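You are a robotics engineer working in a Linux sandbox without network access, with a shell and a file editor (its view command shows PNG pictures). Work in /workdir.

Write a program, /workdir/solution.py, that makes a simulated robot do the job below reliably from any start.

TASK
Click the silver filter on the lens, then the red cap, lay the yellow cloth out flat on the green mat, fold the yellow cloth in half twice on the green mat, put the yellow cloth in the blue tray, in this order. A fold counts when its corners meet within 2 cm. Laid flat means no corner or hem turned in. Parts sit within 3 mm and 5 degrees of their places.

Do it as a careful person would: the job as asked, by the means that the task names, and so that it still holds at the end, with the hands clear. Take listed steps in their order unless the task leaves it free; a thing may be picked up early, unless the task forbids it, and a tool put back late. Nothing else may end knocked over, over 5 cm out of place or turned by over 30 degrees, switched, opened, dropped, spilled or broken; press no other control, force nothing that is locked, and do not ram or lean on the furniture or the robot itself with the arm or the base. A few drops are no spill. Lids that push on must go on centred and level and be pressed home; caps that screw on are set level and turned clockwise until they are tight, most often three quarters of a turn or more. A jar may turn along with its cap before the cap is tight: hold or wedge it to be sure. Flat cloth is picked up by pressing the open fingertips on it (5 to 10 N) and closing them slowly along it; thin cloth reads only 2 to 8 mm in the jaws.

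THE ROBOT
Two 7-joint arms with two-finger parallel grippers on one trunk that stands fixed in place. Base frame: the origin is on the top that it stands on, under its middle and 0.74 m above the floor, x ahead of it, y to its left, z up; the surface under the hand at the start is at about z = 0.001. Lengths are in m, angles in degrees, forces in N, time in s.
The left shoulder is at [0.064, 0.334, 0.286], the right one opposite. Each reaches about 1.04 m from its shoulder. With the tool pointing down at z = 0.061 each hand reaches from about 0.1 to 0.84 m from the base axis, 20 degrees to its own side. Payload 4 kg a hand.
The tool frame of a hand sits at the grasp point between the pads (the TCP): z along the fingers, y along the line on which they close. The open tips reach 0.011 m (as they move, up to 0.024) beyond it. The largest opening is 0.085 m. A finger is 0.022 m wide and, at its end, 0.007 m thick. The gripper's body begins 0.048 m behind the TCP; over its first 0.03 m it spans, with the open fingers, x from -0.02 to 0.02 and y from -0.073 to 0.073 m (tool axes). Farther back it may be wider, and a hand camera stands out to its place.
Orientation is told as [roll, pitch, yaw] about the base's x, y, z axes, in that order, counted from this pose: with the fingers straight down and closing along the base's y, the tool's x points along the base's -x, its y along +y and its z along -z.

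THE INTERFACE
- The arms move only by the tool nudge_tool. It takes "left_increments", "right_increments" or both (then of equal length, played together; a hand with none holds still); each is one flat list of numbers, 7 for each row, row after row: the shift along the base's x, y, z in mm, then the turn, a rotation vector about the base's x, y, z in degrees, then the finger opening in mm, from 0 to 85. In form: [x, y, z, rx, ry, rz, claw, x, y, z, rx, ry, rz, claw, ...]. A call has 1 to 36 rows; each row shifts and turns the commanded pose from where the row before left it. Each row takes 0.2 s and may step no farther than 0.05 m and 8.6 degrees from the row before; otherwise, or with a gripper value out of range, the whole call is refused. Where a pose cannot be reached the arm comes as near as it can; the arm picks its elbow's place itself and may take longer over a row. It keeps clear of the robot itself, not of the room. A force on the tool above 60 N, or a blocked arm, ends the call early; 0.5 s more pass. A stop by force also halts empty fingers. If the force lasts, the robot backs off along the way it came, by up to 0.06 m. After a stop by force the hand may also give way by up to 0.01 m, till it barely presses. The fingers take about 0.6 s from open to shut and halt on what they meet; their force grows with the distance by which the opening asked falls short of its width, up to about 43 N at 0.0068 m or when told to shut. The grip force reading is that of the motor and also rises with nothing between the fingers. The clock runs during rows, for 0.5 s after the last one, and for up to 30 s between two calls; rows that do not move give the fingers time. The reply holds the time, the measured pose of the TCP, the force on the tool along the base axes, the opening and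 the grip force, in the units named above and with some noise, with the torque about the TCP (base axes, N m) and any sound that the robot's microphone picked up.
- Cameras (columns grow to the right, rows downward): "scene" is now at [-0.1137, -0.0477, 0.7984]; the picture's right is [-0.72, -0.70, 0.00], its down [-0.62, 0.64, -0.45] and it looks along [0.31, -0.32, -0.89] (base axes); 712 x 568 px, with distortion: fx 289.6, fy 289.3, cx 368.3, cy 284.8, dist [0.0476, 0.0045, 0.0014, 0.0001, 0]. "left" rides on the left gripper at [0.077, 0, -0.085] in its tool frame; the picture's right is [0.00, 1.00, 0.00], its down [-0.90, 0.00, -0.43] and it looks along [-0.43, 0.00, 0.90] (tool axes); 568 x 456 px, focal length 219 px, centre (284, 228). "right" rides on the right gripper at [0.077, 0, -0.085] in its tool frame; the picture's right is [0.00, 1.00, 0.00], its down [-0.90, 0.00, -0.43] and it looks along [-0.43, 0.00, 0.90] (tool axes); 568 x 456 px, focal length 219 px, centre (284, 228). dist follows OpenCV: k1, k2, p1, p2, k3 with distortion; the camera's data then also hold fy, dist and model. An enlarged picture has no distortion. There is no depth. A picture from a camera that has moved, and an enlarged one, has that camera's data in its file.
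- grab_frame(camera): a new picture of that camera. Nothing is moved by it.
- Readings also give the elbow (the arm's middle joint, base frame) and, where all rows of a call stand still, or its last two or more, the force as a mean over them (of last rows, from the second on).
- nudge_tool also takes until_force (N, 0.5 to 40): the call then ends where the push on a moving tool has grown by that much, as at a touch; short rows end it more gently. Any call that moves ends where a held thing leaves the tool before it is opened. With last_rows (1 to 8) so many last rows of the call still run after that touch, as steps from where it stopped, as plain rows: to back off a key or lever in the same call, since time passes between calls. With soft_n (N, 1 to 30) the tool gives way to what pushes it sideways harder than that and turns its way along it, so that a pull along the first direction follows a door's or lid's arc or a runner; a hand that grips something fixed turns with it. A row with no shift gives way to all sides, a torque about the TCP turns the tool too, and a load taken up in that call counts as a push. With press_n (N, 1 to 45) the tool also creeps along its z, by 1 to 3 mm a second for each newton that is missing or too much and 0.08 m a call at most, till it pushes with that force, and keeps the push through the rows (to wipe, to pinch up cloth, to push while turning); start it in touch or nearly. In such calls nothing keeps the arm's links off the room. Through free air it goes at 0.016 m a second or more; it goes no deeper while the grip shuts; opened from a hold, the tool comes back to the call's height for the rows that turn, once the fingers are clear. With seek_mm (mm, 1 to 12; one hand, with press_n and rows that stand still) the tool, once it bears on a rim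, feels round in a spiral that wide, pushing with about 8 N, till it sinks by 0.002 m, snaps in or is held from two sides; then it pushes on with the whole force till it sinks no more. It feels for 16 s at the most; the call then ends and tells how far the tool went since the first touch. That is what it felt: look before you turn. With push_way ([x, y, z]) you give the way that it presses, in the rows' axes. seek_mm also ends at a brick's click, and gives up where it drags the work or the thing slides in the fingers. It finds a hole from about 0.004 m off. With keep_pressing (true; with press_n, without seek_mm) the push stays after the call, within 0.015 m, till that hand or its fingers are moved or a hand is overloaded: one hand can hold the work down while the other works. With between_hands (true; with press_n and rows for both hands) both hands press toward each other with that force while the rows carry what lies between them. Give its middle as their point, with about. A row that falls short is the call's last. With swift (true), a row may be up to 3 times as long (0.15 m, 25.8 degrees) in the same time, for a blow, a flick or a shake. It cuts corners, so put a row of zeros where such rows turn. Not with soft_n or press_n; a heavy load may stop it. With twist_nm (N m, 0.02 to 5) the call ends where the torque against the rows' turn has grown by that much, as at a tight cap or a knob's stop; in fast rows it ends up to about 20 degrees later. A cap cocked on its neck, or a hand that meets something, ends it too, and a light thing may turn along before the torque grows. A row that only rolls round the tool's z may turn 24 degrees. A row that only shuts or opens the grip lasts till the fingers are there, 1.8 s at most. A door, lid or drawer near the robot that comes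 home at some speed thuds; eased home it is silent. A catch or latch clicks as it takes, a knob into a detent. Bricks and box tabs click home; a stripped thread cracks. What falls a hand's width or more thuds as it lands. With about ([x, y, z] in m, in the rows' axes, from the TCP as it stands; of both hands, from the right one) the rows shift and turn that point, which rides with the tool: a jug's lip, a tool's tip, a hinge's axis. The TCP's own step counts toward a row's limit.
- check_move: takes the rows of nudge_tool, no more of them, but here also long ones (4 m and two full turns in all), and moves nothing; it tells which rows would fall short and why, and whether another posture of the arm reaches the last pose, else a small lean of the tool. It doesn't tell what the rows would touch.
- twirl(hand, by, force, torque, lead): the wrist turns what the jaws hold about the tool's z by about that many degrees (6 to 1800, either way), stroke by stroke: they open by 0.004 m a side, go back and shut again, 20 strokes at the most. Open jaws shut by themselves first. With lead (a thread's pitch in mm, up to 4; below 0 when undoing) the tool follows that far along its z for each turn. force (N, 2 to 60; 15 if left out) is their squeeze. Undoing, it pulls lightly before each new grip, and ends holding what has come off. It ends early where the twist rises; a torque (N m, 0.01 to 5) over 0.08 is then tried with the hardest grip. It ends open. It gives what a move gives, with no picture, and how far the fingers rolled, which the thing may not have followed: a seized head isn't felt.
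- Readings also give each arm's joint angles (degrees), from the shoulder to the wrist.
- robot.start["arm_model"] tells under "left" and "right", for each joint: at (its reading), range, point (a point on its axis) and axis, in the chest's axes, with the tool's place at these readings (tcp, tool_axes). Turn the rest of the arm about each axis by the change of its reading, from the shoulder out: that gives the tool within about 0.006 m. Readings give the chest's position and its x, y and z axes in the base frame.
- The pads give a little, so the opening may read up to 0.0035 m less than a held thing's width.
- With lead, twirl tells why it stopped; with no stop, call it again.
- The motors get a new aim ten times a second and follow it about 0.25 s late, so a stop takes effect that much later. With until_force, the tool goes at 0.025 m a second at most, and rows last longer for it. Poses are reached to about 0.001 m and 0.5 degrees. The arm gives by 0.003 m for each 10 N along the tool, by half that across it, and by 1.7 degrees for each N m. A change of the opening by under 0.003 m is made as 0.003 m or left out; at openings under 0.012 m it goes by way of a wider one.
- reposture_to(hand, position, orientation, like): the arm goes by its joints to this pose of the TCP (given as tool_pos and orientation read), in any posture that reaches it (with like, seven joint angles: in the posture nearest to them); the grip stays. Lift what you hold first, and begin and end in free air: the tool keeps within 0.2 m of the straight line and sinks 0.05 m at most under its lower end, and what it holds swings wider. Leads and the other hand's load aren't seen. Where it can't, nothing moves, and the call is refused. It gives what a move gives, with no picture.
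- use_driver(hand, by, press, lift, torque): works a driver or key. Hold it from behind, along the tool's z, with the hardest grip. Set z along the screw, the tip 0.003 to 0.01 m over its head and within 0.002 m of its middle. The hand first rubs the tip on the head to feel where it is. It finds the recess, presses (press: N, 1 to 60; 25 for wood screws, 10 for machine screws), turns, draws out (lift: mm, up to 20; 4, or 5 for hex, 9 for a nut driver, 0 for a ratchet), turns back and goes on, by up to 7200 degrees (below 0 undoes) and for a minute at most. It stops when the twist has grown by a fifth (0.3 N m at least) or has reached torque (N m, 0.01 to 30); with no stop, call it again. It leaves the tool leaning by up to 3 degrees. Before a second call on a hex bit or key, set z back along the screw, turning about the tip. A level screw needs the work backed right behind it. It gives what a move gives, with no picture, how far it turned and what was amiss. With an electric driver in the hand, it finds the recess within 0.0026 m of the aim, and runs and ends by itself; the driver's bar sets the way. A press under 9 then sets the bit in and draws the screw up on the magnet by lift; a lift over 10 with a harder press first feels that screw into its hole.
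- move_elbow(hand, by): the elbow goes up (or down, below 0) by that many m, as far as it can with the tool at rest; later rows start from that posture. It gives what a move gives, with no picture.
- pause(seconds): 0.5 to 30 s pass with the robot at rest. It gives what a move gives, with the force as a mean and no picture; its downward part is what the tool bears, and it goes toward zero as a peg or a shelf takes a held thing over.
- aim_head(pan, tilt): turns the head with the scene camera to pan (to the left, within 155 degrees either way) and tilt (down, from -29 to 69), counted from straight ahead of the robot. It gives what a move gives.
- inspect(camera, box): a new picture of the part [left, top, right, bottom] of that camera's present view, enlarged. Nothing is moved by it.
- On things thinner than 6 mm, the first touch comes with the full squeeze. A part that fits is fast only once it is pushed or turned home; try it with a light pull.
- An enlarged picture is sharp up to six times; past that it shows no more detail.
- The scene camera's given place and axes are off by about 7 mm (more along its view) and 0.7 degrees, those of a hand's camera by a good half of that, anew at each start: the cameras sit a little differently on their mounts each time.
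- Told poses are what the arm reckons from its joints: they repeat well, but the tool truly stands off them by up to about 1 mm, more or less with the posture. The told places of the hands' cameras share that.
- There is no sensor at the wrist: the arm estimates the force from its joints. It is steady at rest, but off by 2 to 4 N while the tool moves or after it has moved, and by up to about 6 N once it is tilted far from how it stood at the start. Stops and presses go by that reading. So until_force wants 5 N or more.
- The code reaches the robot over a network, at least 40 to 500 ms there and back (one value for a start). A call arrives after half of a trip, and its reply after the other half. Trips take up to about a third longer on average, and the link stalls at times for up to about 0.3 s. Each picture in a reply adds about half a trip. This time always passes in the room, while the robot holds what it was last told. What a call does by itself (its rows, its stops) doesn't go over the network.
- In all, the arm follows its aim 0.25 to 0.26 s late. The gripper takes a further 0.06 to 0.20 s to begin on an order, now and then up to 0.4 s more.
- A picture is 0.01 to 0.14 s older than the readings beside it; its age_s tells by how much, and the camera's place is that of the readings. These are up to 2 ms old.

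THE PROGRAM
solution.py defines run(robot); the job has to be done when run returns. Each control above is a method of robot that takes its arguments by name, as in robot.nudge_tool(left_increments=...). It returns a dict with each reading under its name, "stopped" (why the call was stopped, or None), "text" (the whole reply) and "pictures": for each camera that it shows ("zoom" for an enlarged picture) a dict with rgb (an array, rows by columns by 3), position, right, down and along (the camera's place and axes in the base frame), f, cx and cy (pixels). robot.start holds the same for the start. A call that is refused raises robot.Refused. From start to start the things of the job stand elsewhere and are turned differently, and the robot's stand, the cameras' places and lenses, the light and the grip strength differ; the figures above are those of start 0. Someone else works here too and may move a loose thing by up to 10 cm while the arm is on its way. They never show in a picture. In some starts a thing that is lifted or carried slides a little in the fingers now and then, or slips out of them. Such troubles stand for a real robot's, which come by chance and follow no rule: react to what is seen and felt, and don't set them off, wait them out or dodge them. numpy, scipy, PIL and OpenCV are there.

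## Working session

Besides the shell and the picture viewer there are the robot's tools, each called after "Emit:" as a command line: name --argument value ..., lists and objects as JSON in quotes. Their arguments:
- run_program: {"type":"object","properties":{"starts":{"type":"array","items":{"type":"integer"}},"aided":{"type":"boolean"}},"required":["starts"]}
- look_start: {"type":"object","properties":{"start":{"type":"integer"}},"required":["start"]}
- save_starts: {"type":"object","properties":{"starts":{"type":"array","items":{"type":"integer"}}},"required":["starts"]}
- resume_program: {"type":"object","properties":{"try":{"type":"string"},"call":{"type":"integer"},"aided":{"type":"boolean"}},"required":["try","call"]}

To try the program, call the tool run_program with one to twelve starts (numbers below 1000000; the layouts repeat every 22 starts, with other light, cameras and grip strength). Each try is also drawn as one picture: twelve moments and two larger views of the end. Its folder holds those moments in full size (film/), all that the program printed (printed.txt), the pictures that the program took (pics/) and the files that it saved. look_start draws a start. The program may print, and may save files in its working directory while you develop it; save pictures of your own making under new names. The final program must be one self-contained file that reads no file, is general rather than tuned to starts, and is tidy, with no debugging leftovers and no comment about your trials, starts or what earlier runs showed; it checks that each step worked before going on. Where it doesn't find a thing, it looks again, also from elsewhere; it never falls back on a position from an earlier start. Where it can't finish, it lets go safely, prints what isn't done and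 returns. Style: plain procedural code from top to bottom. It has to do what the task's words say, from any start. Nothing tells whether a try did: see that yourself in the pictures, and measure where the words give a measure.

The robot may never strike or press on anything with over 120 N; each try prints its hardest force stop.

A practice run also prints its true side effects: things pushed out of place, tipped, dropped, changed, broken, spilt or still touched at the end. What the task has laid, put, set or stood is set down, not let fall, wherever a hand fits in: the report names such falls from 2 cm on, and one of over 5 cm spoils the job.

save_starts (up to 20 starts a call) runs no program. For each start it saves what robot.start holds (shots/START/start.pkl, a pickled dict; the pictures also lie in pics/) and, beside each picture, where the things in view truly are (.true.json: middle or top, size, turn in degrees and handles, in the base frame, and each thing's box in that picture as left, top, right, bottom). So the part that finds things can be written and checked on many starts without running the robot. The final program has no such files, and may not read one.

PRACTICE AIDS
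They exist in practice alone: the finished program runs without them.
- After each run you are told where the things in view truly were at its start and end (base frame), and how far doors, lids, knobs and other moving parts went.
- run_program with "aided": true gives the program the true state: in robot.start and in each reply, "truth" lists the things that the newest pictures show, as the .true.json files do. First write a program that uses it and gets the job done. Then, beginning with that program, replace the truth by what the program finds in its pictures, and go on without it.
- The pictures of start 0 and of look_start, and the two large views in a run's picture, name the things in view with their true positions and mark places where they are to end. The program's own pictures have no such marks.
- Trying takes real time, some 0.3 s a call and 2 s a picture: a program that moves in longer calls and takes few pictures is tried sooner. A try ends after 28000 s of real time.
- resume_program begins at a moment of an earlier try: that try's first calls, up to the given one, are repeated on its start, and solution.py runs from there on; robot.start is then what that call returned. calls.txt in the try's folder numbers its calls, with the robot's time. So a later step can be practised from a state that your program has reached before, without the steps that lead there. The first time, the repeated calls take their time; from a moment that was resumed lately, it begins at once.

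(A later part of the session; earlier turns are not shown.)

View /workdir/my/m.png

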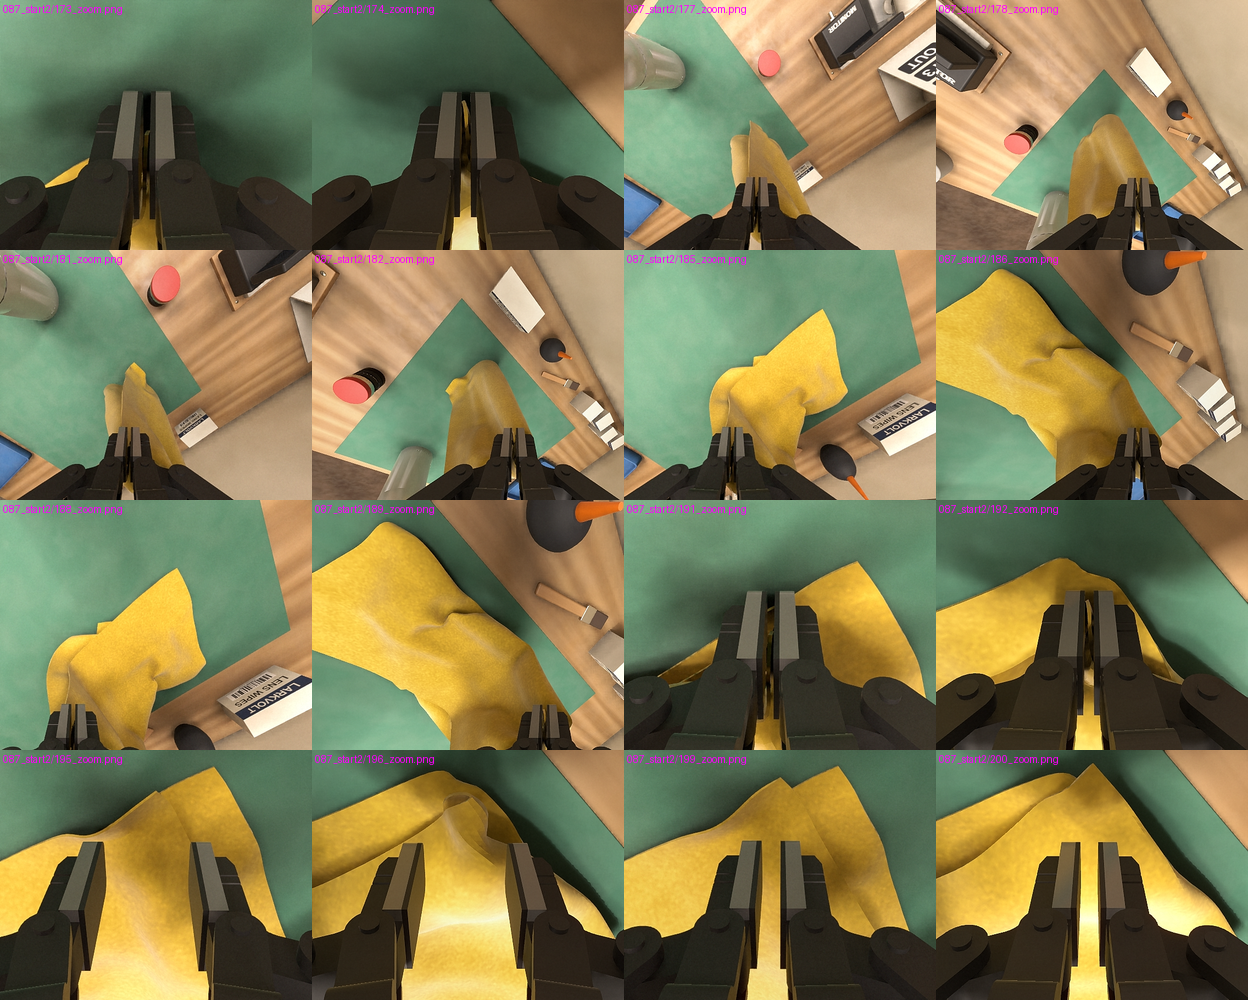

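```bash
cd /workdir; wc -l src/*; cat src/a_motion.py src/b_camera.py
```

```text
  180 src/a_motion.py
  182 src/b_camera.py
  321 src/c_parts.py
  157 src/d_cloth_vision.py
  351 src/e_cloth.py
   64 src/f_main.py
 1255 total
"""Click the filter and the cap on the lens, lay the cloth flat, fold it twice and put it in the tray.

A hand's pose is [x, y, z, yaw, lean x, lean y]: the place of the shut fingertips, the turn about the
vertical (0: closing along y) and the way that the fingers lean from straight down, in degrees.
"""
from itertools import permutations, product

import cv2
import numpy as np
from scipy.optimize import least_squares
from scipy.spatial import cKDTree
from scipy.spatial.transform import Rotation

HANDS = ('right', 'left')
FOOT = {'right': np.array([0.06, -0.33]), 'left': np.array([0.06, 0.33])}
SHOULDER_Z, UPPER_ARM, FOREARM, WRIST_TO_TIP, TCP_TO_TIP = 0.286, 0.421, 0.314, 0.334, 0.024
DOWN = np.diag([-1.0, 1.0, -1.0])
UP = np.array([0.0, 0.0, 1.0])

robot = None
readings = {}
opening = {}


class Trouble(Exception):
    """A step went wrong."""


# ---------------------------------------------------------------- geometry

def unit(degrees):
    return np.array([np.cos(np.radians(degrees)), np.sin(np.radians(degrees))])


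def heading(v):
    return float(np.degrees(np.arctan2(v[1], v[0])))


def length(v):
    return float(np.linalg.norm(v))


def direction(v):
    return np.asarray(v, float) / max(length(v), 1e-9)


def wrapped(degrees):
    return (degrees + 180) % 360 - 180


def other(hand):
    return HANDS[1 - HANDS.index(hand)]


def tool_axes(pose):
    lean, spin = (cv2.Rodrigues(np.radians(turn))[0] for turn in ([pose[5], -pose[4], 0.0], [0.0, 0.0, pose[3]]))
    return lean @ spin @ DOWN


def shifted(pose, xy=(0, 0), z=0.0):
    return pose + [xy[0], xy[1], z, 0, 0, 0]


def at_height(pose, z):
    return shifted(pose, z=z - pose[2])


def tip_shortfall(width):
    """How much higher the fingertips stand at this opening (mm) than when shut, in m."""
    return 0.057 * (0.9947 - np.sqrt(1 - ((width / 2 - 5.86) / 57) ** 2))


# ---------------------------------------------------------------- the arms

def arm_points(hand, pose):
    """Shoulder, elbow and wrist for this pose with the elbow up, and by how much it overtaxes the joints."""
    fingers = tool_axes(pose)[:, 2]
    shoulder = np.array([*FOOT[hand], SHOULDER_Z])
    wrist = pose[:3] - WRIST_TO_TIP * fingers
    span = length(wrist - shoulder)
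    along = (wrist - shoulder) / span
    reach = np.clip((UPPER_ARM ** 2 - FOREARM ** 2 + span ** 2) / (2 * span), 0, UPPER_ARM)
    elbow = shoulder + reach * along + np.sqrt(UPPER_ARM ** 2 - reach ** 2) * direction(UP - along[2] * along)
    bend = np.degrees(np.arccos(np.clip(direction(wrist - elbow) @ fingers, -1, 1)))
    spin = pose[3] - heading(along)
    excess = np.maximum([(0.254 - span) / 0.004, (span - 0.71) / 0.002, (bend - 108) / 2,
                         (0.17 - length((wrist - shoulder)[:2])) / 0.005, (abs(spin - 180) - 170) / 1.5], 0)
    return shoulder, elbow, wrist, excess


def azimuth(hand, pose):
    return heading(pose[:2] - WRIST_TO_TIP * tool_axes(pose)[:2, 2] - FOOT[hand])


def wound(hand, pose):
    """The same pose with its yaw counted within the travel of the last joint."""
    pose = np.array(pose, float)
    pose[3] -= 360 * np.floor((pose[3] - azimuth(hand, pose)) / 360)
    return pose


def where(hand):
    axes = Rotation.from_euler('xyz', readings[hand + '_orientation'], degrees=True).as_matrix() @ DOWN
    fingers = axes[:, 2]
    lean = direction(fingers[:2]) * np.degrees(np.arccos(np.clip(-fingers[2], -1, 1)))
    pose = np.array([*(np.array(readings[hand + '_tool_pos']) + TCP_TO_TIP * fingers), 0, *lean])
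    spin = tool_axes(pose).T @ axes
    last_joint = readings[hand + '_joint angles'][6] * (1 if hand == 'right' else -1)
    about = azimuth(hand, pose) + 180 + last_joint
    pose[3] = about + wrapped(heading([spin[1, 1], spin[0, 1]]) - about)
    return pose


def note(reply):
    readings.update(reply)
    return reply


def rows_through(ways, step, turn=8.0):
    """Rows that take the hands in step through their lists of poses; a seventh number sets the opening."""
    last = {hand: where(hand) for hand in ways}
    grip = dict(opening)
    rows = {hand: [] for hand in ways}
    for goals in zip(*ways.values()):
        count = 1
        for hand, goal in zip(ways, goals):
            change = goal[:6] - last[hand]
            swing = np.hypot(change[3], 1.2 * length(change[4:]))
            count = max(count, np.ceil(length(change[:3]) / step), np.ceil(swing / turn))
        for hand, goal in zip(ways, goals):
            grip[hand] = goal[6] if len(goal) > 6 else grip[hand]
            poses = np.linspace(last[hand], goal[:6], int(count) + 1)
            for a, b in zip(poses, poses[1:]):
                before, after = tool_axes(a), tool_axes(b)
                shift = b[:3] - a[:3] - TCP_TO_TIP * (after - before)[:, 2]
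                spin = Rotation.from_matrix(after @ before.T).as_rotvec(degrees=True)
                rows[hand].append([*(1000 * shift), *spin, grip[hand]])
            last[hand] = goal[:6]
    return rows


def increments(rows, first=0):
    return {hand + '_increments': [float(v) for row in rows[hand][first:first + 36] for v in row] for hand in rows}


def play(rows, **options):
    """Runs the rows; tells whether they all ran."""
    for first in range(0, len(next(iter(rows.values()))), 36):
        reply = note(robot.nudge_tool(**increments(rows, first), **options))
        for hand in rows:
            opening[hand] = rows[hand][first:first + 36][-1][6]
        if reply['stopped'] or 'out of reach' in reply['text']:
            return False
    return True


def move(ways, step=0.04, **options):
    return play(rows_through(ways, step), **options)


def gripping(pose, width):
    return np.append(pose[:6], width)


def elbow_up_joints(hand, pose):
    shoulder, elbow, wrist, _ = arm_points(hand, pose)
    turn = azimuth(hand, pose)
    upper, fore, fingers = (np.degrees(np.arctan2(v[:2] @ unit(turn), v[2])) % 360
                            for v in (elbow - shoulder, wrist - elbow, tool_axes(pose)[:, 2]))
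    sign = 1 if hand == 'right' else -1
    spin = np.clip(pose[3] - turn - 180, -172, 172)
    return [float(v) for v in (sign * turn, wrapped(upper), 0, wrapped(fore - upper), 0, fingers - fore, sign * spin)]


def swing(hand, pose):
    """Through free air to the pose, with the elbow up."""
    axes = tool_axes(pose)
    note(robot.reposture_to(hand=hand, position=[float(v) for v in pose[:3] - TCP_TO_TIP * axes[:, 2]],
                            orientation=[float(v) for v in Rotation.from_matrix(axes @ DOWN).as_euler('xyz', True)],
                            like=elbow_up_joints(hand, pose)))


# ---------------------------------------------------------------- cameras

MAT_Z = 0.002
mounts = {name: np.zeros(6) for name in ('scene',) + HANDS}


def picture(name, aim=None, zoom=1.0):
    """A new picture of a camera, enlarged round the point `aim` if one is given."""
    if aim is None:
        return dict(robot.grab_frame(camera=name)['pictures'][name], name=name)
    pose = where(name)
    axes = tool_axes(pose)
    x, y, z = axes.T @ (np.asarray(aim) - pose[:3]) + [-0.077, 0, 0.085 + TCP_TO_TIP]
    size = np.array([568, 456])
    middle = size / 2 + 219 * np.array([y, -0.9 * x - 0.43 * z]) / max(0.9 * z - 0.43 * x, 0.01)
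    corner = np.clip(middle - size / zoom / 2, 0, size - size / zoom)
    box = [int(v) for v in (*corner, *(corner + size / zoom))]
    return dict(robot.inspect(camera=name, box=box)['pictures']['zoom'], name=name)


def camera_pose(pic, mount=None):
    """Place and axes of the camera, corrected for how it really sits on its mount."""
    mount = mounts[pic['name']] if mount is None else mount
    axes = np.column_stack([pic['right'], pic['down'], pic['along']])
    return pic['position'] + axes @ mount[:3], axes @ Rotation.from_rotvec(mount[3:]).as_matrix()


def radial_stretch(pic, flat):
    k1, k2 = pic.get('dist', (0, 0))[:2]
    r2 = np.sum(flat ** 2, axis=-1, keepdims=True)
    return 1 + k1 * r2 + k2 * r2 ** 2


def to_pixels(pic, points):
    place, axes = camera_pose(pic)
    seen = (np.asarray(points) - place) @ axes
    flat = np.clip(seen[..., :2] / np.maximum(seen[..., 2:], 1e-3), -3, 3)
    return flat * radial_stretch(pic, flat) * pic['f'] + [pic['cx'], pic['cy']] - 0.5


def to_plane(pic, pixels, z, mount=None):
    """Where the rays of these pixels meet the level plane at height z."""
    bent = (np.asarray(pixels) + 0.5 - [pic['cx'], pic['cy']]) / pic['f']
    flat = bent
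    for _ in range(5 if 'dist' in pic else 0):
        flat = bent / radial_stretch(pic, flat)
    place, axes = camera_pose(pic, mount)
    rays = flat @ axes[:, :2].T + axes[:, 2]
    return place[:2] + rays[..., :2] * (z - place[2]) / np.minimum(rays[..., 2:], -1e-3)


def sample(pic, points, image=None):
    """Colours (or another image's values) at a grid of points; black where the picture ends."""
    pixels = to_pixels(pic, points).astype(np.float32)
    return cv2.remap(pic['rgb'] if image is None else image, pixels[..., 0], pixels[..., 1], cv2.INTER_LINEAR)


def in_view(pic, points):
    """Whether the points lie in the picture, clear of the camera's own open gripper."""
    pixels = to_pixels(pic, points)
    inside = np.all((pixels > 1) & (pixels < np.array(pic['rgb'].shape[1::-1]) - 2), axis=-1)
    sideways, downward = np.moveaxis((pixels - [pic['cx'], pic['cy']]) / pic['f'], -1, 0)
    return inside & ((pic['name'] == 'scene') | (downward < np.where(np.abs(sideways) < 0.34, 0.66, 0.15)))


def grid(middle, half, cell, z):
    """Points of a level square; a cell's [column, row] counts along [x, y]."""
    steps = np.arange(-round(half / cell), round(half / cell) + 1) * cell
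    x, y = np.meshgrid(middle[0] + steps, middle[1] + steps)
    return np.dstack([x, y, np.full_like(x, z)])


def channels(rgb):
    return [channel.astype(np.float32) + 1 for channel in np.moveaxis(rgb, -1, 0)]


def is_green(rgb):
    r, g, b = channels(rgb)
    return (g > 1.12 * r) & (g > 1.04 * b) & (g > 35)


def is_yellow(rgb):
    r, g, b = channels(rgb)
    glaring = (g > 215) & (r > 0.88 * g) & (g - b > 0.8 * (r - b)) & (b < 0.82 * g)
    return glaring | (2 * g - r - b > 0.2 * g) & (r > 0.93 * g) & (b < 0.66 * g) & (g > 25)


def is_blue(rgb):
    r, g, b = channels(rgb)
    return (b > 1.45 * r) & (b > 1.15 * g) & (b > 35)


def is_red(rgb):
    r, g, b = channels(rgb)
    return (r > 1.6 * g) & (g < 1.28 * b) & (r > 90)


def is_wood(rgb):
    r, g, b = channels(rgb)
    return (r > 1.1 * g) & (r < 1.6 * g) & (g > 1.12 * b) & (2 * g - r - b < 0.18 * g) & (r > 70)


def is_bare(rgb):
    return is_wood(rgb) | is_green(rgb) | is_yellow(rgb)


def cleaned(mask, size):
    return cv2.morphologyEx(mask.astype(np.uint8), cv2.MORPH_OPEN, np.ones((size, size), np.uint8))


def largest_part(mask):
    count, labels, stats, _ = cv2.connectedComponentsWithStats(mask)
    return (labels == 1 + np.argmax(stats[1:, cv2.CC_STAT_AREA])).astype(np.uint8) if count > 1 else mask


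# ---------------------------------------------------------------- mat, tray and the cameras' mounts

def rectangle_around(points):
    """The smallest rectangle round the points: [x, y, turn within 45 degrees, length along x, along y]."""
    (x, y), (a, b), turn = cv2.minAreaRect(np.float32(points))
    quarters = round(turn / 90)
    return np.array([x, y, turn - 90 * quarters, *((b, a) if quarters % 2 else (a, b))])


def outside(rectangle, points):
    """How far the points lie outside the rectangle; negative inside."""
    offset = np.asarray(points) - rectangle[:2]
    along = np.abs(offset @ unit(rectangle[2])) - rectangle[3] / 2
    across = np.abs(offset @ unit(rectangle[2] + 90)) - rectangle[4] / 2
    return np.maximum(along, across)


def rough_mat(pics):
    points = grid((0.25, 0), 1.0, 0.004, MAT_Z)
    views = [sample(pic, points) for pic in pics]
    green = cleaned(np.any([is_green(view) for view in views], axis=0), 7)
    yellow = cleaned(np.any([is_yellow(view) for view in views], axis=0), 7)
    green &= largest_part(cv2.dilate(green | yellow, np.ones((9, 9), np.uint8)))
    return rectangle_around(points[green > 0][:, :2]) if green.sum() > 4000 else None


def mat_edge_pixels(pic):
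    """Pixels, to a fraction, at which the green of the mat meets the wood."""
    rgb = cv2.GaussianBlur(pic['rgb'], (0, 0), 0.8)
    r, g, b = channels(rgb)
    greenness = g - r
    green, wood = cleaned(is_green(rgb), 3) > 0, cleaned(is_wood(rgb), 3) > 0
    found = []
    for step in ((0, 1), (0, -1), (1, 0), (-1, 0)):
        def ahead(image, count):
            return np.roll(image, (-count * step[0], -count * step[1]), axis=(0, 1))
        level = (ahead(greenness, -3) + ahead(greenness, 4)) / 2
        here, there = greenness - level, ahead(greenness, 1) - level
        edge = ahead(green, -3) & ahead(wood, 4) & (here >= 0) & (there < 0)
        rows, columns = np.nonzero(edge[5:-5, 5:-5])
        part = (here / np.maximum(here - there, 1e-3))[rows + 5, columns + 5]
        found.append(np.column_stack([columns + 5 + step[1] * part, rows + 5 + step[0] * part]))
    return np.vstack(found)[::3]


def calibrate(pics, mat):
    """Finds the mounts, and the mat, for which all pictures agree on the mat's edges."""
    edges = [mat_edge_pixels(pic) for pic in pics]
    spread = np.concatenate([[0.007] * 3 + [0.012] * 3] + [[0.004] * 3 + [0.007] * 3] * 2)

    def misses(values, pic, pixels):
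        mount = values[5:].reshape(3, 6)[list(mounts).index(pic['name'])]
        return outside(values[:5], to_plane(pic, pixels, MAT_Z, mount))

    values = np.concatenate([mat, *mounts.values()])
    for gate in (0.04, 0.012, 0.003):
        kept = [(pic, edge[np.abs(misses(values, pic, edge)) < gate]) for pic, edge in zip(pics, edges)]

        def errors(values):
            edge_errors = [misses(values, pic, edge) * (0.3 if 'dist' in pic else 1) for pic, edge in kept]
            return np.concatenate(edge_errors + [0.001 * values[5:] / spread])
        scale = np.concatenate([[0.005, 0.005, 1, 0.005, 0.005], spread])
        values = least_squares(errors, values, loss='soft_l1', f_scale=gate / 4, x_scale=scale, max_nfev=15).x
    mounts.update(zip(mounts, values[5:].reshape(3, 6)))
    return values[:5]
```

```bash
cd /workdir; cat src/e_cloth.py src/f_main.py
```

```text
# ---------------------------------------------------------------- holding the cloth

LAYER = 0.85      # the cloth's thickness under the fingertips, in mm
NO_WAY = np.zeros(2)


def surroundings():
    """What the hands must not meet while they work on the mat and over the tray."""
    points = bench['clutter']
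    points = points[(outside(bench['mat'], points[:, :2]) > 0.02) & (outside(bench['tray'], points[:, :2]) > 0.02)]
    stack = column([*bench['lens'], 0], [*bench['lens'], STACK_TOP['cap']], 0.025)
    behind_tray = bench['tray'][1] + np.sign(bench['tray'][1] - bench['mat'][1]) * (bench['tray'][4] / 2 + 0.03)
    wall = np.mgrid[-0.2:0.6:0.015, 0:1, 0:0.6:0.015].reshape(3, -1).T + [0, behind_tray, 0]
    return cKDTree(np.vstack([robot_surfaces(), points, stack, wall]))


def plan_pinches(spots, slack=0, later=()):
    """A cost and poses for pinching at each hand's spot, which is a place and the way into the cloth.

    The jaws close along that way, give or take `slack` degrees. `later` lists goals, as for `guide`, whose yaws
    count from these poses."""
    obstacles = surroundings()
    options = {}
    for hand, (place, inward) in spots.items():
        found = []
        for off in np.arange(-slack, slack + 1, 10):
            for yaw in (heading(inward) + off + 90, heading(inward) + off - 90):
                poses = [wound(hand, [*place, 0.002, yaw, *(lean * unit(yaw))]) for lean in range(-36, 37, 3)]
                costs = [crowding(hand, [pose, at_height(pose, 0.1)], obstacles) + (length(pose[4:]) / 20) ** 2 for pose in poses]
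                pose = poses[np.argmin(costs)]
                cost = min(costs) + (off / 30) ** 2
                for goal in later:
                    wanted = {hand: np.array([*goal[hand][:3], pose[3] + goal[hand][3], 0, 0])}
                    there = eased(wanted, wanted, obstacles)[hand]
                    cost += crowding(hand, [there], obstacles) + (length(there - wanted[hand]) / 30) ** 2
                found.append((cost, pose))
        options[hand] = sorted(found, key=lambda option: option[0])[:6]
    choices = [dict(zip(spots, choice)) for choice in product(*options.values())]
    plans = [{hand: pose for hand, (_, pose) in choice.items()} for choice in choices]
    costs = [sum(cost for cost, _ in choice.values()) + np.sum(strains(plan, obstacles) ** 2) for choice, plan in zip(choices, plans)]
    return min(costs), plans[np.argmin(costs)]


def bite(layers):
    """How far inside a hem the inner finger stands, in mm."""
    return 30 + 2 * layers


def hem_spot(outline, place, across, layers=1):
    """The spot for taking all layers of the hem at this place; `across` leads into the cloth."""
    offsets = outline - place
    under_fingers = (np.abs(offsets @ unit(heading(across) + 90)) < 0.012) & (np.abs(offsets @ across) < 0.04)
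    return place + (min(offsets[under_fingers] @ across, default=0) + bite(layers) / 1000) * across, across


def jaw_way(pose, inward, width, layers=0):
    """Poses that shut the jaws step by step on the pose, the inner finger standing still on the cloth.

    The hand tilts so that the outer finger scrapes along the mat, under the lowest layer."""
    widths = [*np.linspace(width, 12, int(np.ceil((width - 12) / 7)) + 1), 0]
    tilts = np.degrees(np.arcsin(layers * LAYER / (np.maximum(widths, 12) + 7)))
    return [gripping(pose + [*(-inward * width / 2000), -tip_shortfall(width), 0, *(tilt * inward)], width)
            for width, tilt in zip(widths, tilts)]


def holds_cloth(hand, least=0.001):
    return opening[hand] == 0 and least < readings[hand + '_gripper_width'] < 0.025


def apart(poses):
    """The poses, drawn away from each other if the hands would be close."""
    if len(poses) < 2:
        return poses
    between = (poses['left'] - poses['right'])[:2]
    extra = max(0.3 - length(between), 0) / 2 * direction(between)
    return {'right': shifted(poses['right'], -extra), 'left': shifted(poses['left'], extra)}


def hover(poses):
    """Brings the hands over their poses, and makes sure that the cloth still lies as it did."""
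    for hand in HANDS:
        if hand not in poses or hand == 'left' and len(poses) == 2:
            park(hand)
    high = apart({hand: backed_off(pose, 0.17) for hand, pose in poses.items()})
    for hand, pose in eased(high, high, surroundings()).items():
        rise(hand)
        swing(hand, pose)
    move({hand: [gripping(backed_off(pose, 0.07), 48)] for hand, pose in poses.items()})
    if cloth_has_moved():
        raise Trouble('the cloth has been moved')


def pinch(poses, inwards, width, layers=1):
    """Presses the open fingertips on the cloth and closes them along it; a hand that misses tries again, harder."""
    hover(poses)
    hands = list(poses)
    for attempt in range(3):
        ways = {hand: jaw_way(shifted(poses[hand], z=0.002 + 0.001 * layers), inwards[hand], width, layers) for hand in hands}
        move({hand: [way[0] + [0, 0, z, 0, 0, 0, 0] for z in (0.03, 0.012, 0.006, 0)] for hand, way in ways.items()})
        move({hand: way[:1] * 3 + way + way[-1:] for hand, way in ways.items()},
             press_n=8 + layers + 2 * attempt, push_way=[0, 0, -1])
        hands = [hand for hand in hands if not holds_cloth(hand, 0.0018)]
        if not hands:
            return
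        let_go({hand: inwards[hand] for hand in hands}, width, 0.02, press_n=4, push_way=[0, 0, -1])
    raise Trouble('the fingers did not catch the cloth')


def let_go(inwards, width=46, lift=0.08, **options):
    ways = {hand: jaw_way(where(hand), inward, width)[::-1] for hand, inward in inwards.items()}
    move({hand: way[:1] * 3 + way + way[-1:] for hand, way in ways.items()}, **options)
    guide([{hand: shifted(where(hand), z=lift)[:4] for hand in inwards}], 0.04)


def guide(goals, step=0.016, **options):
    """Takes the hands through the goals: for each hand its fingertips' place, its yaw and, if given, its opening."""
    obstacles = surroundings()
    poses = {hand: where(hand) for hand in goals[0]}
    last, ways = dict(poses), {hand: [] for hand in poses}
    for goal in goals:
        ends = {hand: np.array([*goal[hand][:4], 0, 0], float) for hand in goal}
        count = int(max(length((ends[hand] - last[hand])[:3]) for hand in goal) / 0.06) + 1
        for part in np.arange(1, count + 1) / count:
            wanted = {hand: (last[hand] + part * (ends[hand] - last[hand])) * [1, 1, 1, 1, 0, 0] for hand in goal}
            poses = eased(wanted, poses, obstacles)
            for hand in ways:
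                ways[hand].append(np.append(poses[hand], goal[hand][4:]))
        last = ends
    return move(ways, step, **options)


def carry(goals, step=0.016, **options):
    if not (guide(goals, step, **options) or options) or not all(holds_cloth(hand) for hand in goals[0]):
        raise Trouble('the cloth has slipped from the fingers')


def abreast(middle, z, half, yaws, *width):
    """A goal for both hands, the left one `half` from the middle and the right one opposite."""
    return {hand: [*(middle + sign * half), z, yaws[hand], *width] for hand, sign in zip(HANDS, (-1, 1))}


def held_line():
    """The middle between the hands, the way from there to the left one, and their yaws."""
    right, left = (where(hand) for hand in HANDS)
    return (right[:2] + left[:2]) / 2, (left[:2] - right[:2]) / 2, {'right': right[3], 'left': left[3]}


def clear_hands():
    """Both hands rise, and the left one draws back toward its side."""
    poses = {hand: at_height(where(hand), max(where(hand)[2], 0.18)) for hand in HANDS}
    aside = {'right': poses['right'], 'left': shifted(poses['left'], (0, np.clip(0.1 - poses['left'][1], 0, 0.15)))}
    guide([{hand: pose[:4] for hand, pose in goal.items()} for goal in (poses, aside)], 0.04)


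def put_cloth_down():
    """After a mishap: the hands set down what they still hold, from high up on a slant, so that it does not heap."""
    holding = [hand for hand in HANDS if holds_cloth(hand)]
    if holding and where(holding[0])[2] > 0.09:
        middle, half, yaws = held_line()
        across = unit(heading(half) + 90)
        to_centre = np.array([bench['far'] - SIDE / 2, bench['lane']]) - middle
        guide([abreast(middle + (across @ to_centre + np.copysign(0.12, across @ to_centre)) * across, 0.04, half, yaws)])
    if holding:
        move({hand: [at_height(where(hand), 0.015)] for hand in holding}, 0.02, until_force=10)
    move({hand: [gripping(where(hand), max(opening[hand], 40))] for hand in HANDS})
    clear_hands()


# ---------------------------------------------------------------- laying the cloth flat

NEAREST = 0.074      # how near to the camera mast the cloth can hang


def choose_workplace():
    """Where the cloth is to lie: its far hem, and its middle along y, straight ahead of what stands on the mat."""
    mat = bench['mat']
    lane = min((0.0, FOOT['right'][1], FOOT['left'][1]), key=lambda y: abs(y - mat[1]))
    edge = mat[0] + mat[3] / 2
    room = (mat[4] - SIDE) / 2 - 0.03
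    away = np.sign(mat[1] - bench['lens'][1])
    lane = away * max(away * lane, away * bench['lens'][1] + SIDE / 2 + 0.08)
    bench.update(lane=np.clip(lane, mat[1] - room, mat[1] + room), far=np.clip(NEAREST + SIDE, edge - 0.02, edge - 0.005))


def tip_pairs(outline):
    """Pairs of tips for the right and the left hand, those first that look most like the ends of one hem.

    With each comes the turn that sets it across, and whether it is the clean far hem of a cloth that lies well open."""
    pairs = []
    for right, left in permutations(tips_of(outline), 2):
        across = left[0] - right[0]
        turn = wrapped(90 - heading(across))
        if length(across) > 0.16 and abs(turn) < 100:
            far = area_of(outline) > 0.55 and abs(turn) < 45 and unit(-turn) @ (right[0] - outline.mean(axis=0)) > 0.06
            clean = far and 0.315 < length(across) < 0.365 and all(
                tip[3] and abs(wrapped(heading(tip[1]) + turn - way)) < 22 for tip, way in ((right, 135), (left, 225)))
            cost = (((length(across) - 0.34) / 0.035) ** 2 + (turn / 70) ** 2 - 6 * far - 3 * clean
                    + sum((max(tip[2] - 90, 0) / 15) ** 2 for tip in (right, left)))
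            pairs.append((cost, {'right': right, 'left': left}, turn, clean))
    return [pair[1:] for pair in sorted(pairs, key=lambda pair: pair[0])]


def lay_along(track, turns, taut):
    """Stretches the held cloth, to this width at most, and takes it through the track's x and z."""
    middle, half, yaws = held_line()
    carry([abreast(middle, 0.08, half, yaws)])
    if length(half) < taut / 2:
        carry([abreast(middle, 0.08, direction(half) * taut / 2, yaws)], 0.003, until_force=7)
    half = np.array([0, length(held_line()[1]) - 0.002])
    yaws = {hand: yaws[hand] + turns[hand] for hand in HANDS}
    carry([abreast(np.array([x, bench['lane']]), z, half, yaws) for x, z in track])


def track_goals(track, turns, width):
    return [abreast(np.array([x, bench['lane']]), z, np.array([0, width / 2]), turns) for x, z in (track[1], track[-1])]


def draw_open(tips, turn):
    """Lifts the cloth by two tips till it hangs free and lays it toward the robot; tells whether they were in reach.

    The way down is shallow at first, so that the mat combs the two free corners out to the far side."""
    far, turns = bench['far'], dict.fromkeys(HANDS, turn)
    track = [(0.3, 0.2), (far + 0.015, 0.34), (far + 0.015, 0.29), (far - 0.075, 0.247), (far - 0.218, 0.17),
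             (max(far - 0.315, 0.125), 0.015)]
    spots = {}
    for hand, (tip, inward, *_) in tips.items():
        for depth in (0.045, 0.07, 0.095):
            spots[hand] = tip + depth * inward, inward
            if plan_pinches({hand: spots[hand]}, 40)[0] < 4:
                break
    cost, poses = plan_pinches(spots, 40, track_goals(track, turns, 0.27))
    if cost < 20:
        pinch(poses, dict.fromkeys(HANDS, NO_WAY), 48)
        lay_along(track, turns, 0.288)
        let_go(dict.fromkeys(HANDS, NO_WAY), 48, press_n=4, push_way=[0, 0, -1])
    return cost < 20


def lay_out(outline, tips):
    """Lifts the cloth by its far hem and lays it flat, away from the robot; tells whether the hem was in reach."""
    near, far = max(bench['far'] - SIDE, NEAREST), bench['far'] - 0.025
    track = [(0.3, 0.3), (near, 0.36), (near, 0.335), (far - 0.02, 0.04), (far, 0.012), (far, 0.005)]
    inset, spots = 0.028, {}
    for hand, bend in zip(HANDS, (45, -45)):
        tip, way = tips[hand][0], heading(tips[hand][1])
        spots[hand] = hem_spot(outline, tip + inset * unit(way - bend), unit(way + bend))
    turns = {hand: wrapped(180 - heading(inward)) for hand, (_, inward) in spots.items()}
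    cost, poses = plan_pinches(spots, 0, track_goals(track, turns, SIDE - 2 * inset))
    if cost < 20:
        pinch(poses, {hand: inward for hand, (_, inward) in spots.items()}, bite(1) + 8)
        lay_along(track, turns, SIDE - 2 * inset)
        let_go(dict.fromkeys(HANDS, unit(180)))
    return cost < 20


def open_further(outline, laid_out):
    """Lays the cloth out if it is ready for that and was not just laid out, else draws it open; tells which."""
    for tips, turn, clean in tip_pairs(outline)[:6]:
        if clean and not laid_out and lay_out(outline, tips):
            return True
        if draw_open(tips, turn):
            return False
    raise Trouble("the cloth's corners are out of reach")


# ---------------------------------------------------------------- folding

def fold(outline, times):
    """The first fold goes toward the robot, the second toward the tray."""
    corners = quadrangle(outline)
    order = (1, 2, 0, 3) if times == 1 else (3, 2, 0, 1) if bench['tray'][1] < bench['lane'] else (1, 0, 2, 3)
    held, ends = (dict(zip(HANDS, corners[list(pair)])) for pair in (order[:2], order[2:]))
    way = direction(sum(ends.values()) - sum(held.values()))
    along = {hand: direction(held[other(hand)] - held[hand]) for hand in HANDS}
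    inset = 0.05 if times == 1 else 0.02
    spots = {hand: hem_spot(outline, held[hand] + inset * along[hand], way, times) for hand in HANDS}
    cost, poses = plan_pinches(spots, 0, [{hand: [*(spots[hand][0] + 0.15 * way), 0.012, 0] for hand in HANDS}])
    if cost > 40:
        raise Trouble("the cloth's corners are out of reach")
    pinch(poses, dict.fromkeys(HANDS, way), bite(times) + 8, times)

    def targets(expected, within):
        return {hand: see_corner(hand, expected[hand], way - along[hand], within) for hand in HANDS}

    # Lifted straight up, the cloth draws its other end along, into easy reach.
    middle, half, yaws = held_line()
    back = 0.025 if times == 2 else np.clip(bench['far'] + 0.014 - middle[0], 0, 0.15)
    carry([abreast(middle - back * way, 0.23 + 0.005 * times, half, yaws)], 0.02)
    ends = targets({hand: held[hand] + (0.205 - back) * way for hand in HANDS}, 0.06)
    carry([abreast(sum(ends.values()) / 2 - 0.175 * way, 0.13, half, yaws)], 0.02)
    ends = targets(ends, 0.04)
    middle, half = sum(ends.values()) / 2, direction(ends['left'] - ends['right']) * length(half)
    landing, hem, stack = -24 - 4 * times, 6 * times, MAT_Z + 0.002 * times

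    def stroke(half, steps):
        return [abreast(middle + ahead / 1000 * way, stack + z / 1000, half, yaws, *width) for ahead, z, *width in steps]

    carry(stroke(half, [(landing - 100, 107), (landing, 7)]))
    # The rear finger sweeps the standing hem flat; corners that it has left out get a stroke of their own.
    guide(stroke(half, [(landing + 4, 6, 12), (landing + 12, 6, 24), (hem + 6, 5, 24), (hem + 11, 1, 24), (hem + 11, 30, 24)]), 0.009)
    corners = half + (inset - 0.013) * direction(half)
    guide(stroke(corners, [(-33, 40, 24), (-33, 40, 6), (-33, 6, 6), (-8, 5, 6), (-3, 1, 6), (-3, 30, 6)]), 0.009)
    clear_hands()


# ---------------------------------------------------------------- into the tray

def drag_track(start, pointing, tray, hand):
    """Goals that draw the folded cloth by a corner along a diagonal of the tray; the hand turns as the cloth does."""
    toward = np.sign(tray[1] - start[1])
    sideways = -1 if tray[0] + 0.18 < bench['far'] else 1
    diagonal = unit(heading([sideways, toward]) + tray[2])
    end = tray[:2] + 0.098 * diagonal
    entry = end - (0.32 if sideways < 0 else 0.22) * diagonal
    corners = [start, (start + entry) / 2 * [0, 1] + [max(start[0], entry[0]), 0], entry, end]
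    goals, turn, tail = [], 0.0, start - 0.155 * pointing
    for place in np.vstack([np.linspace(a, b, int(length(b - a) / 0.04) + 2)[1:] for a, b in zip(corners, corners[1:])]):
        turn += wrapped(heading(place - tail) - heading(pointing))
        pointing = direction(place - tail)
        tail = place - 0.155 * pointing
        goals.append({hand: [*place, min(0.055, 0.02 + length(place - start) / 5, 0.012 + length(place - end) * 0.6), turn]})
    return goals


def lies_in_tray():
    tray, pic = see_tray()
    outline = cloth_outline([pic], tray[:2], 0.012)
    return outline is not None and outside(tray, outline).max() < 0


def into_tray(outline):
    """Squeezes the tip where the four corners meet and draws the cloth over the rim, so that its layers stay on each other."""
    tray = see_tray()[0]
    hand = 'right' if tray[1] < bench['lane'] else 'left'
    corners = quadrangle(outline)
    tip, *beside = corners[[0, 1, 3]] if hand == 'right' else corners[[3, 2, 0]]
    inward = direction(sum(direction(corner - tip) for corner in beside))
    place = tip + 0.024 * inward
    goals = drag_track(place, -inward, tray, hand)
    cost, poses = plan_pinches({hand: (place, unit(heading(inward) + 90))}, 0, goals[2::4] + goals[-1:])
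    if cost > 40:
        raise Trouble('the cloth or the tray is out of reach')
    pinch(poses, {hand: NO_WAY}, 85)
    yaw = where(hand)[3]
    carry([{hand: [*goal[hand][:3], yaw + goal[hand][3]]} for goal in goals], 0.02)
    # The fingers let go, and pat the tip's ridge flat.
    x, y, _, yaw = where(hand)[:4]
    steps = [(3, 0), (3, 12), (3, 30), (50, 30), (50, 6), (50, 6), (50, 6), (5, 6), (60, 6)]
    guide([{hand: [x, y, TRAY_FLOOR_Z + z / 1000, yaw, width]} for z, width in steps], 0.009)


# ---------------------------------------------------------------- the job

def fit_part(name):
    for tries_left in reversed(range(5)):
        try:
            return click_on(name)
        except (Trouble, robot.Refused):
            if not tries_left:
                raise
            for hand in HANDS:
                rise(hand)
            survey()


def put_cloth_away(left_to_do):
    """Looks at the cloth and does what comes next, till it lies folded in the tray."""
    bench['tray'] = find_tray()
    choose_workplace()
    folds, laid_out = 0, False       # what the cloth should have had done to it by now
    for round_ in range(18):
        try:
            outline = see_cloth()
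            if folds == 2 and lies_folded(outline, 2):
                left_to_do[:] = STEPS[4:]
                into_tray(outline)
                if lies_in_tray():
                    return
            elif folds and lies_folded(outline, 1):
                folds = 2
                fold(outline, 2)
            elif lies_flat(outline, 0.975 - 0.004 * round_):
                left_to_do[:], folds, laid_out = STEPS[3:], 1, False
                fold(outline, 1)
            else:
                left_to_do[:], folds = STEPS[2:], 0
                laid_out = open_further(outline, laid_out)
        except (Trouble, robot.Refused):
            laid_out = False
            put_cloth_down()
    raise Trouble('too many tries with the cloth')


STEPS = ['click the filter on the lens', 'click the cap on', 'lay the cloth flat', 'fold the cloth twice',
         'put the cloth in the tray']


def run(the_robot):
    global robot
    robot = the_robot
    note(robot.start)
    opening.update(dict.fromkeys(HANDS, 85))
    left_to_do = list(STEPS)
    try:
        survey()
        for name in ('filter', 'cap'):
            fit_part(name)
            left_to_do.pop(0)
        put_cloth_away(left_to_do)
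    except (Trouble, robot.Refused) as trouble:
        print(f'Stopped, as {trouble}. Not done: {"; ".join(left_to_do)}.')
    for hand in HANDS:
        rise(hand)
```

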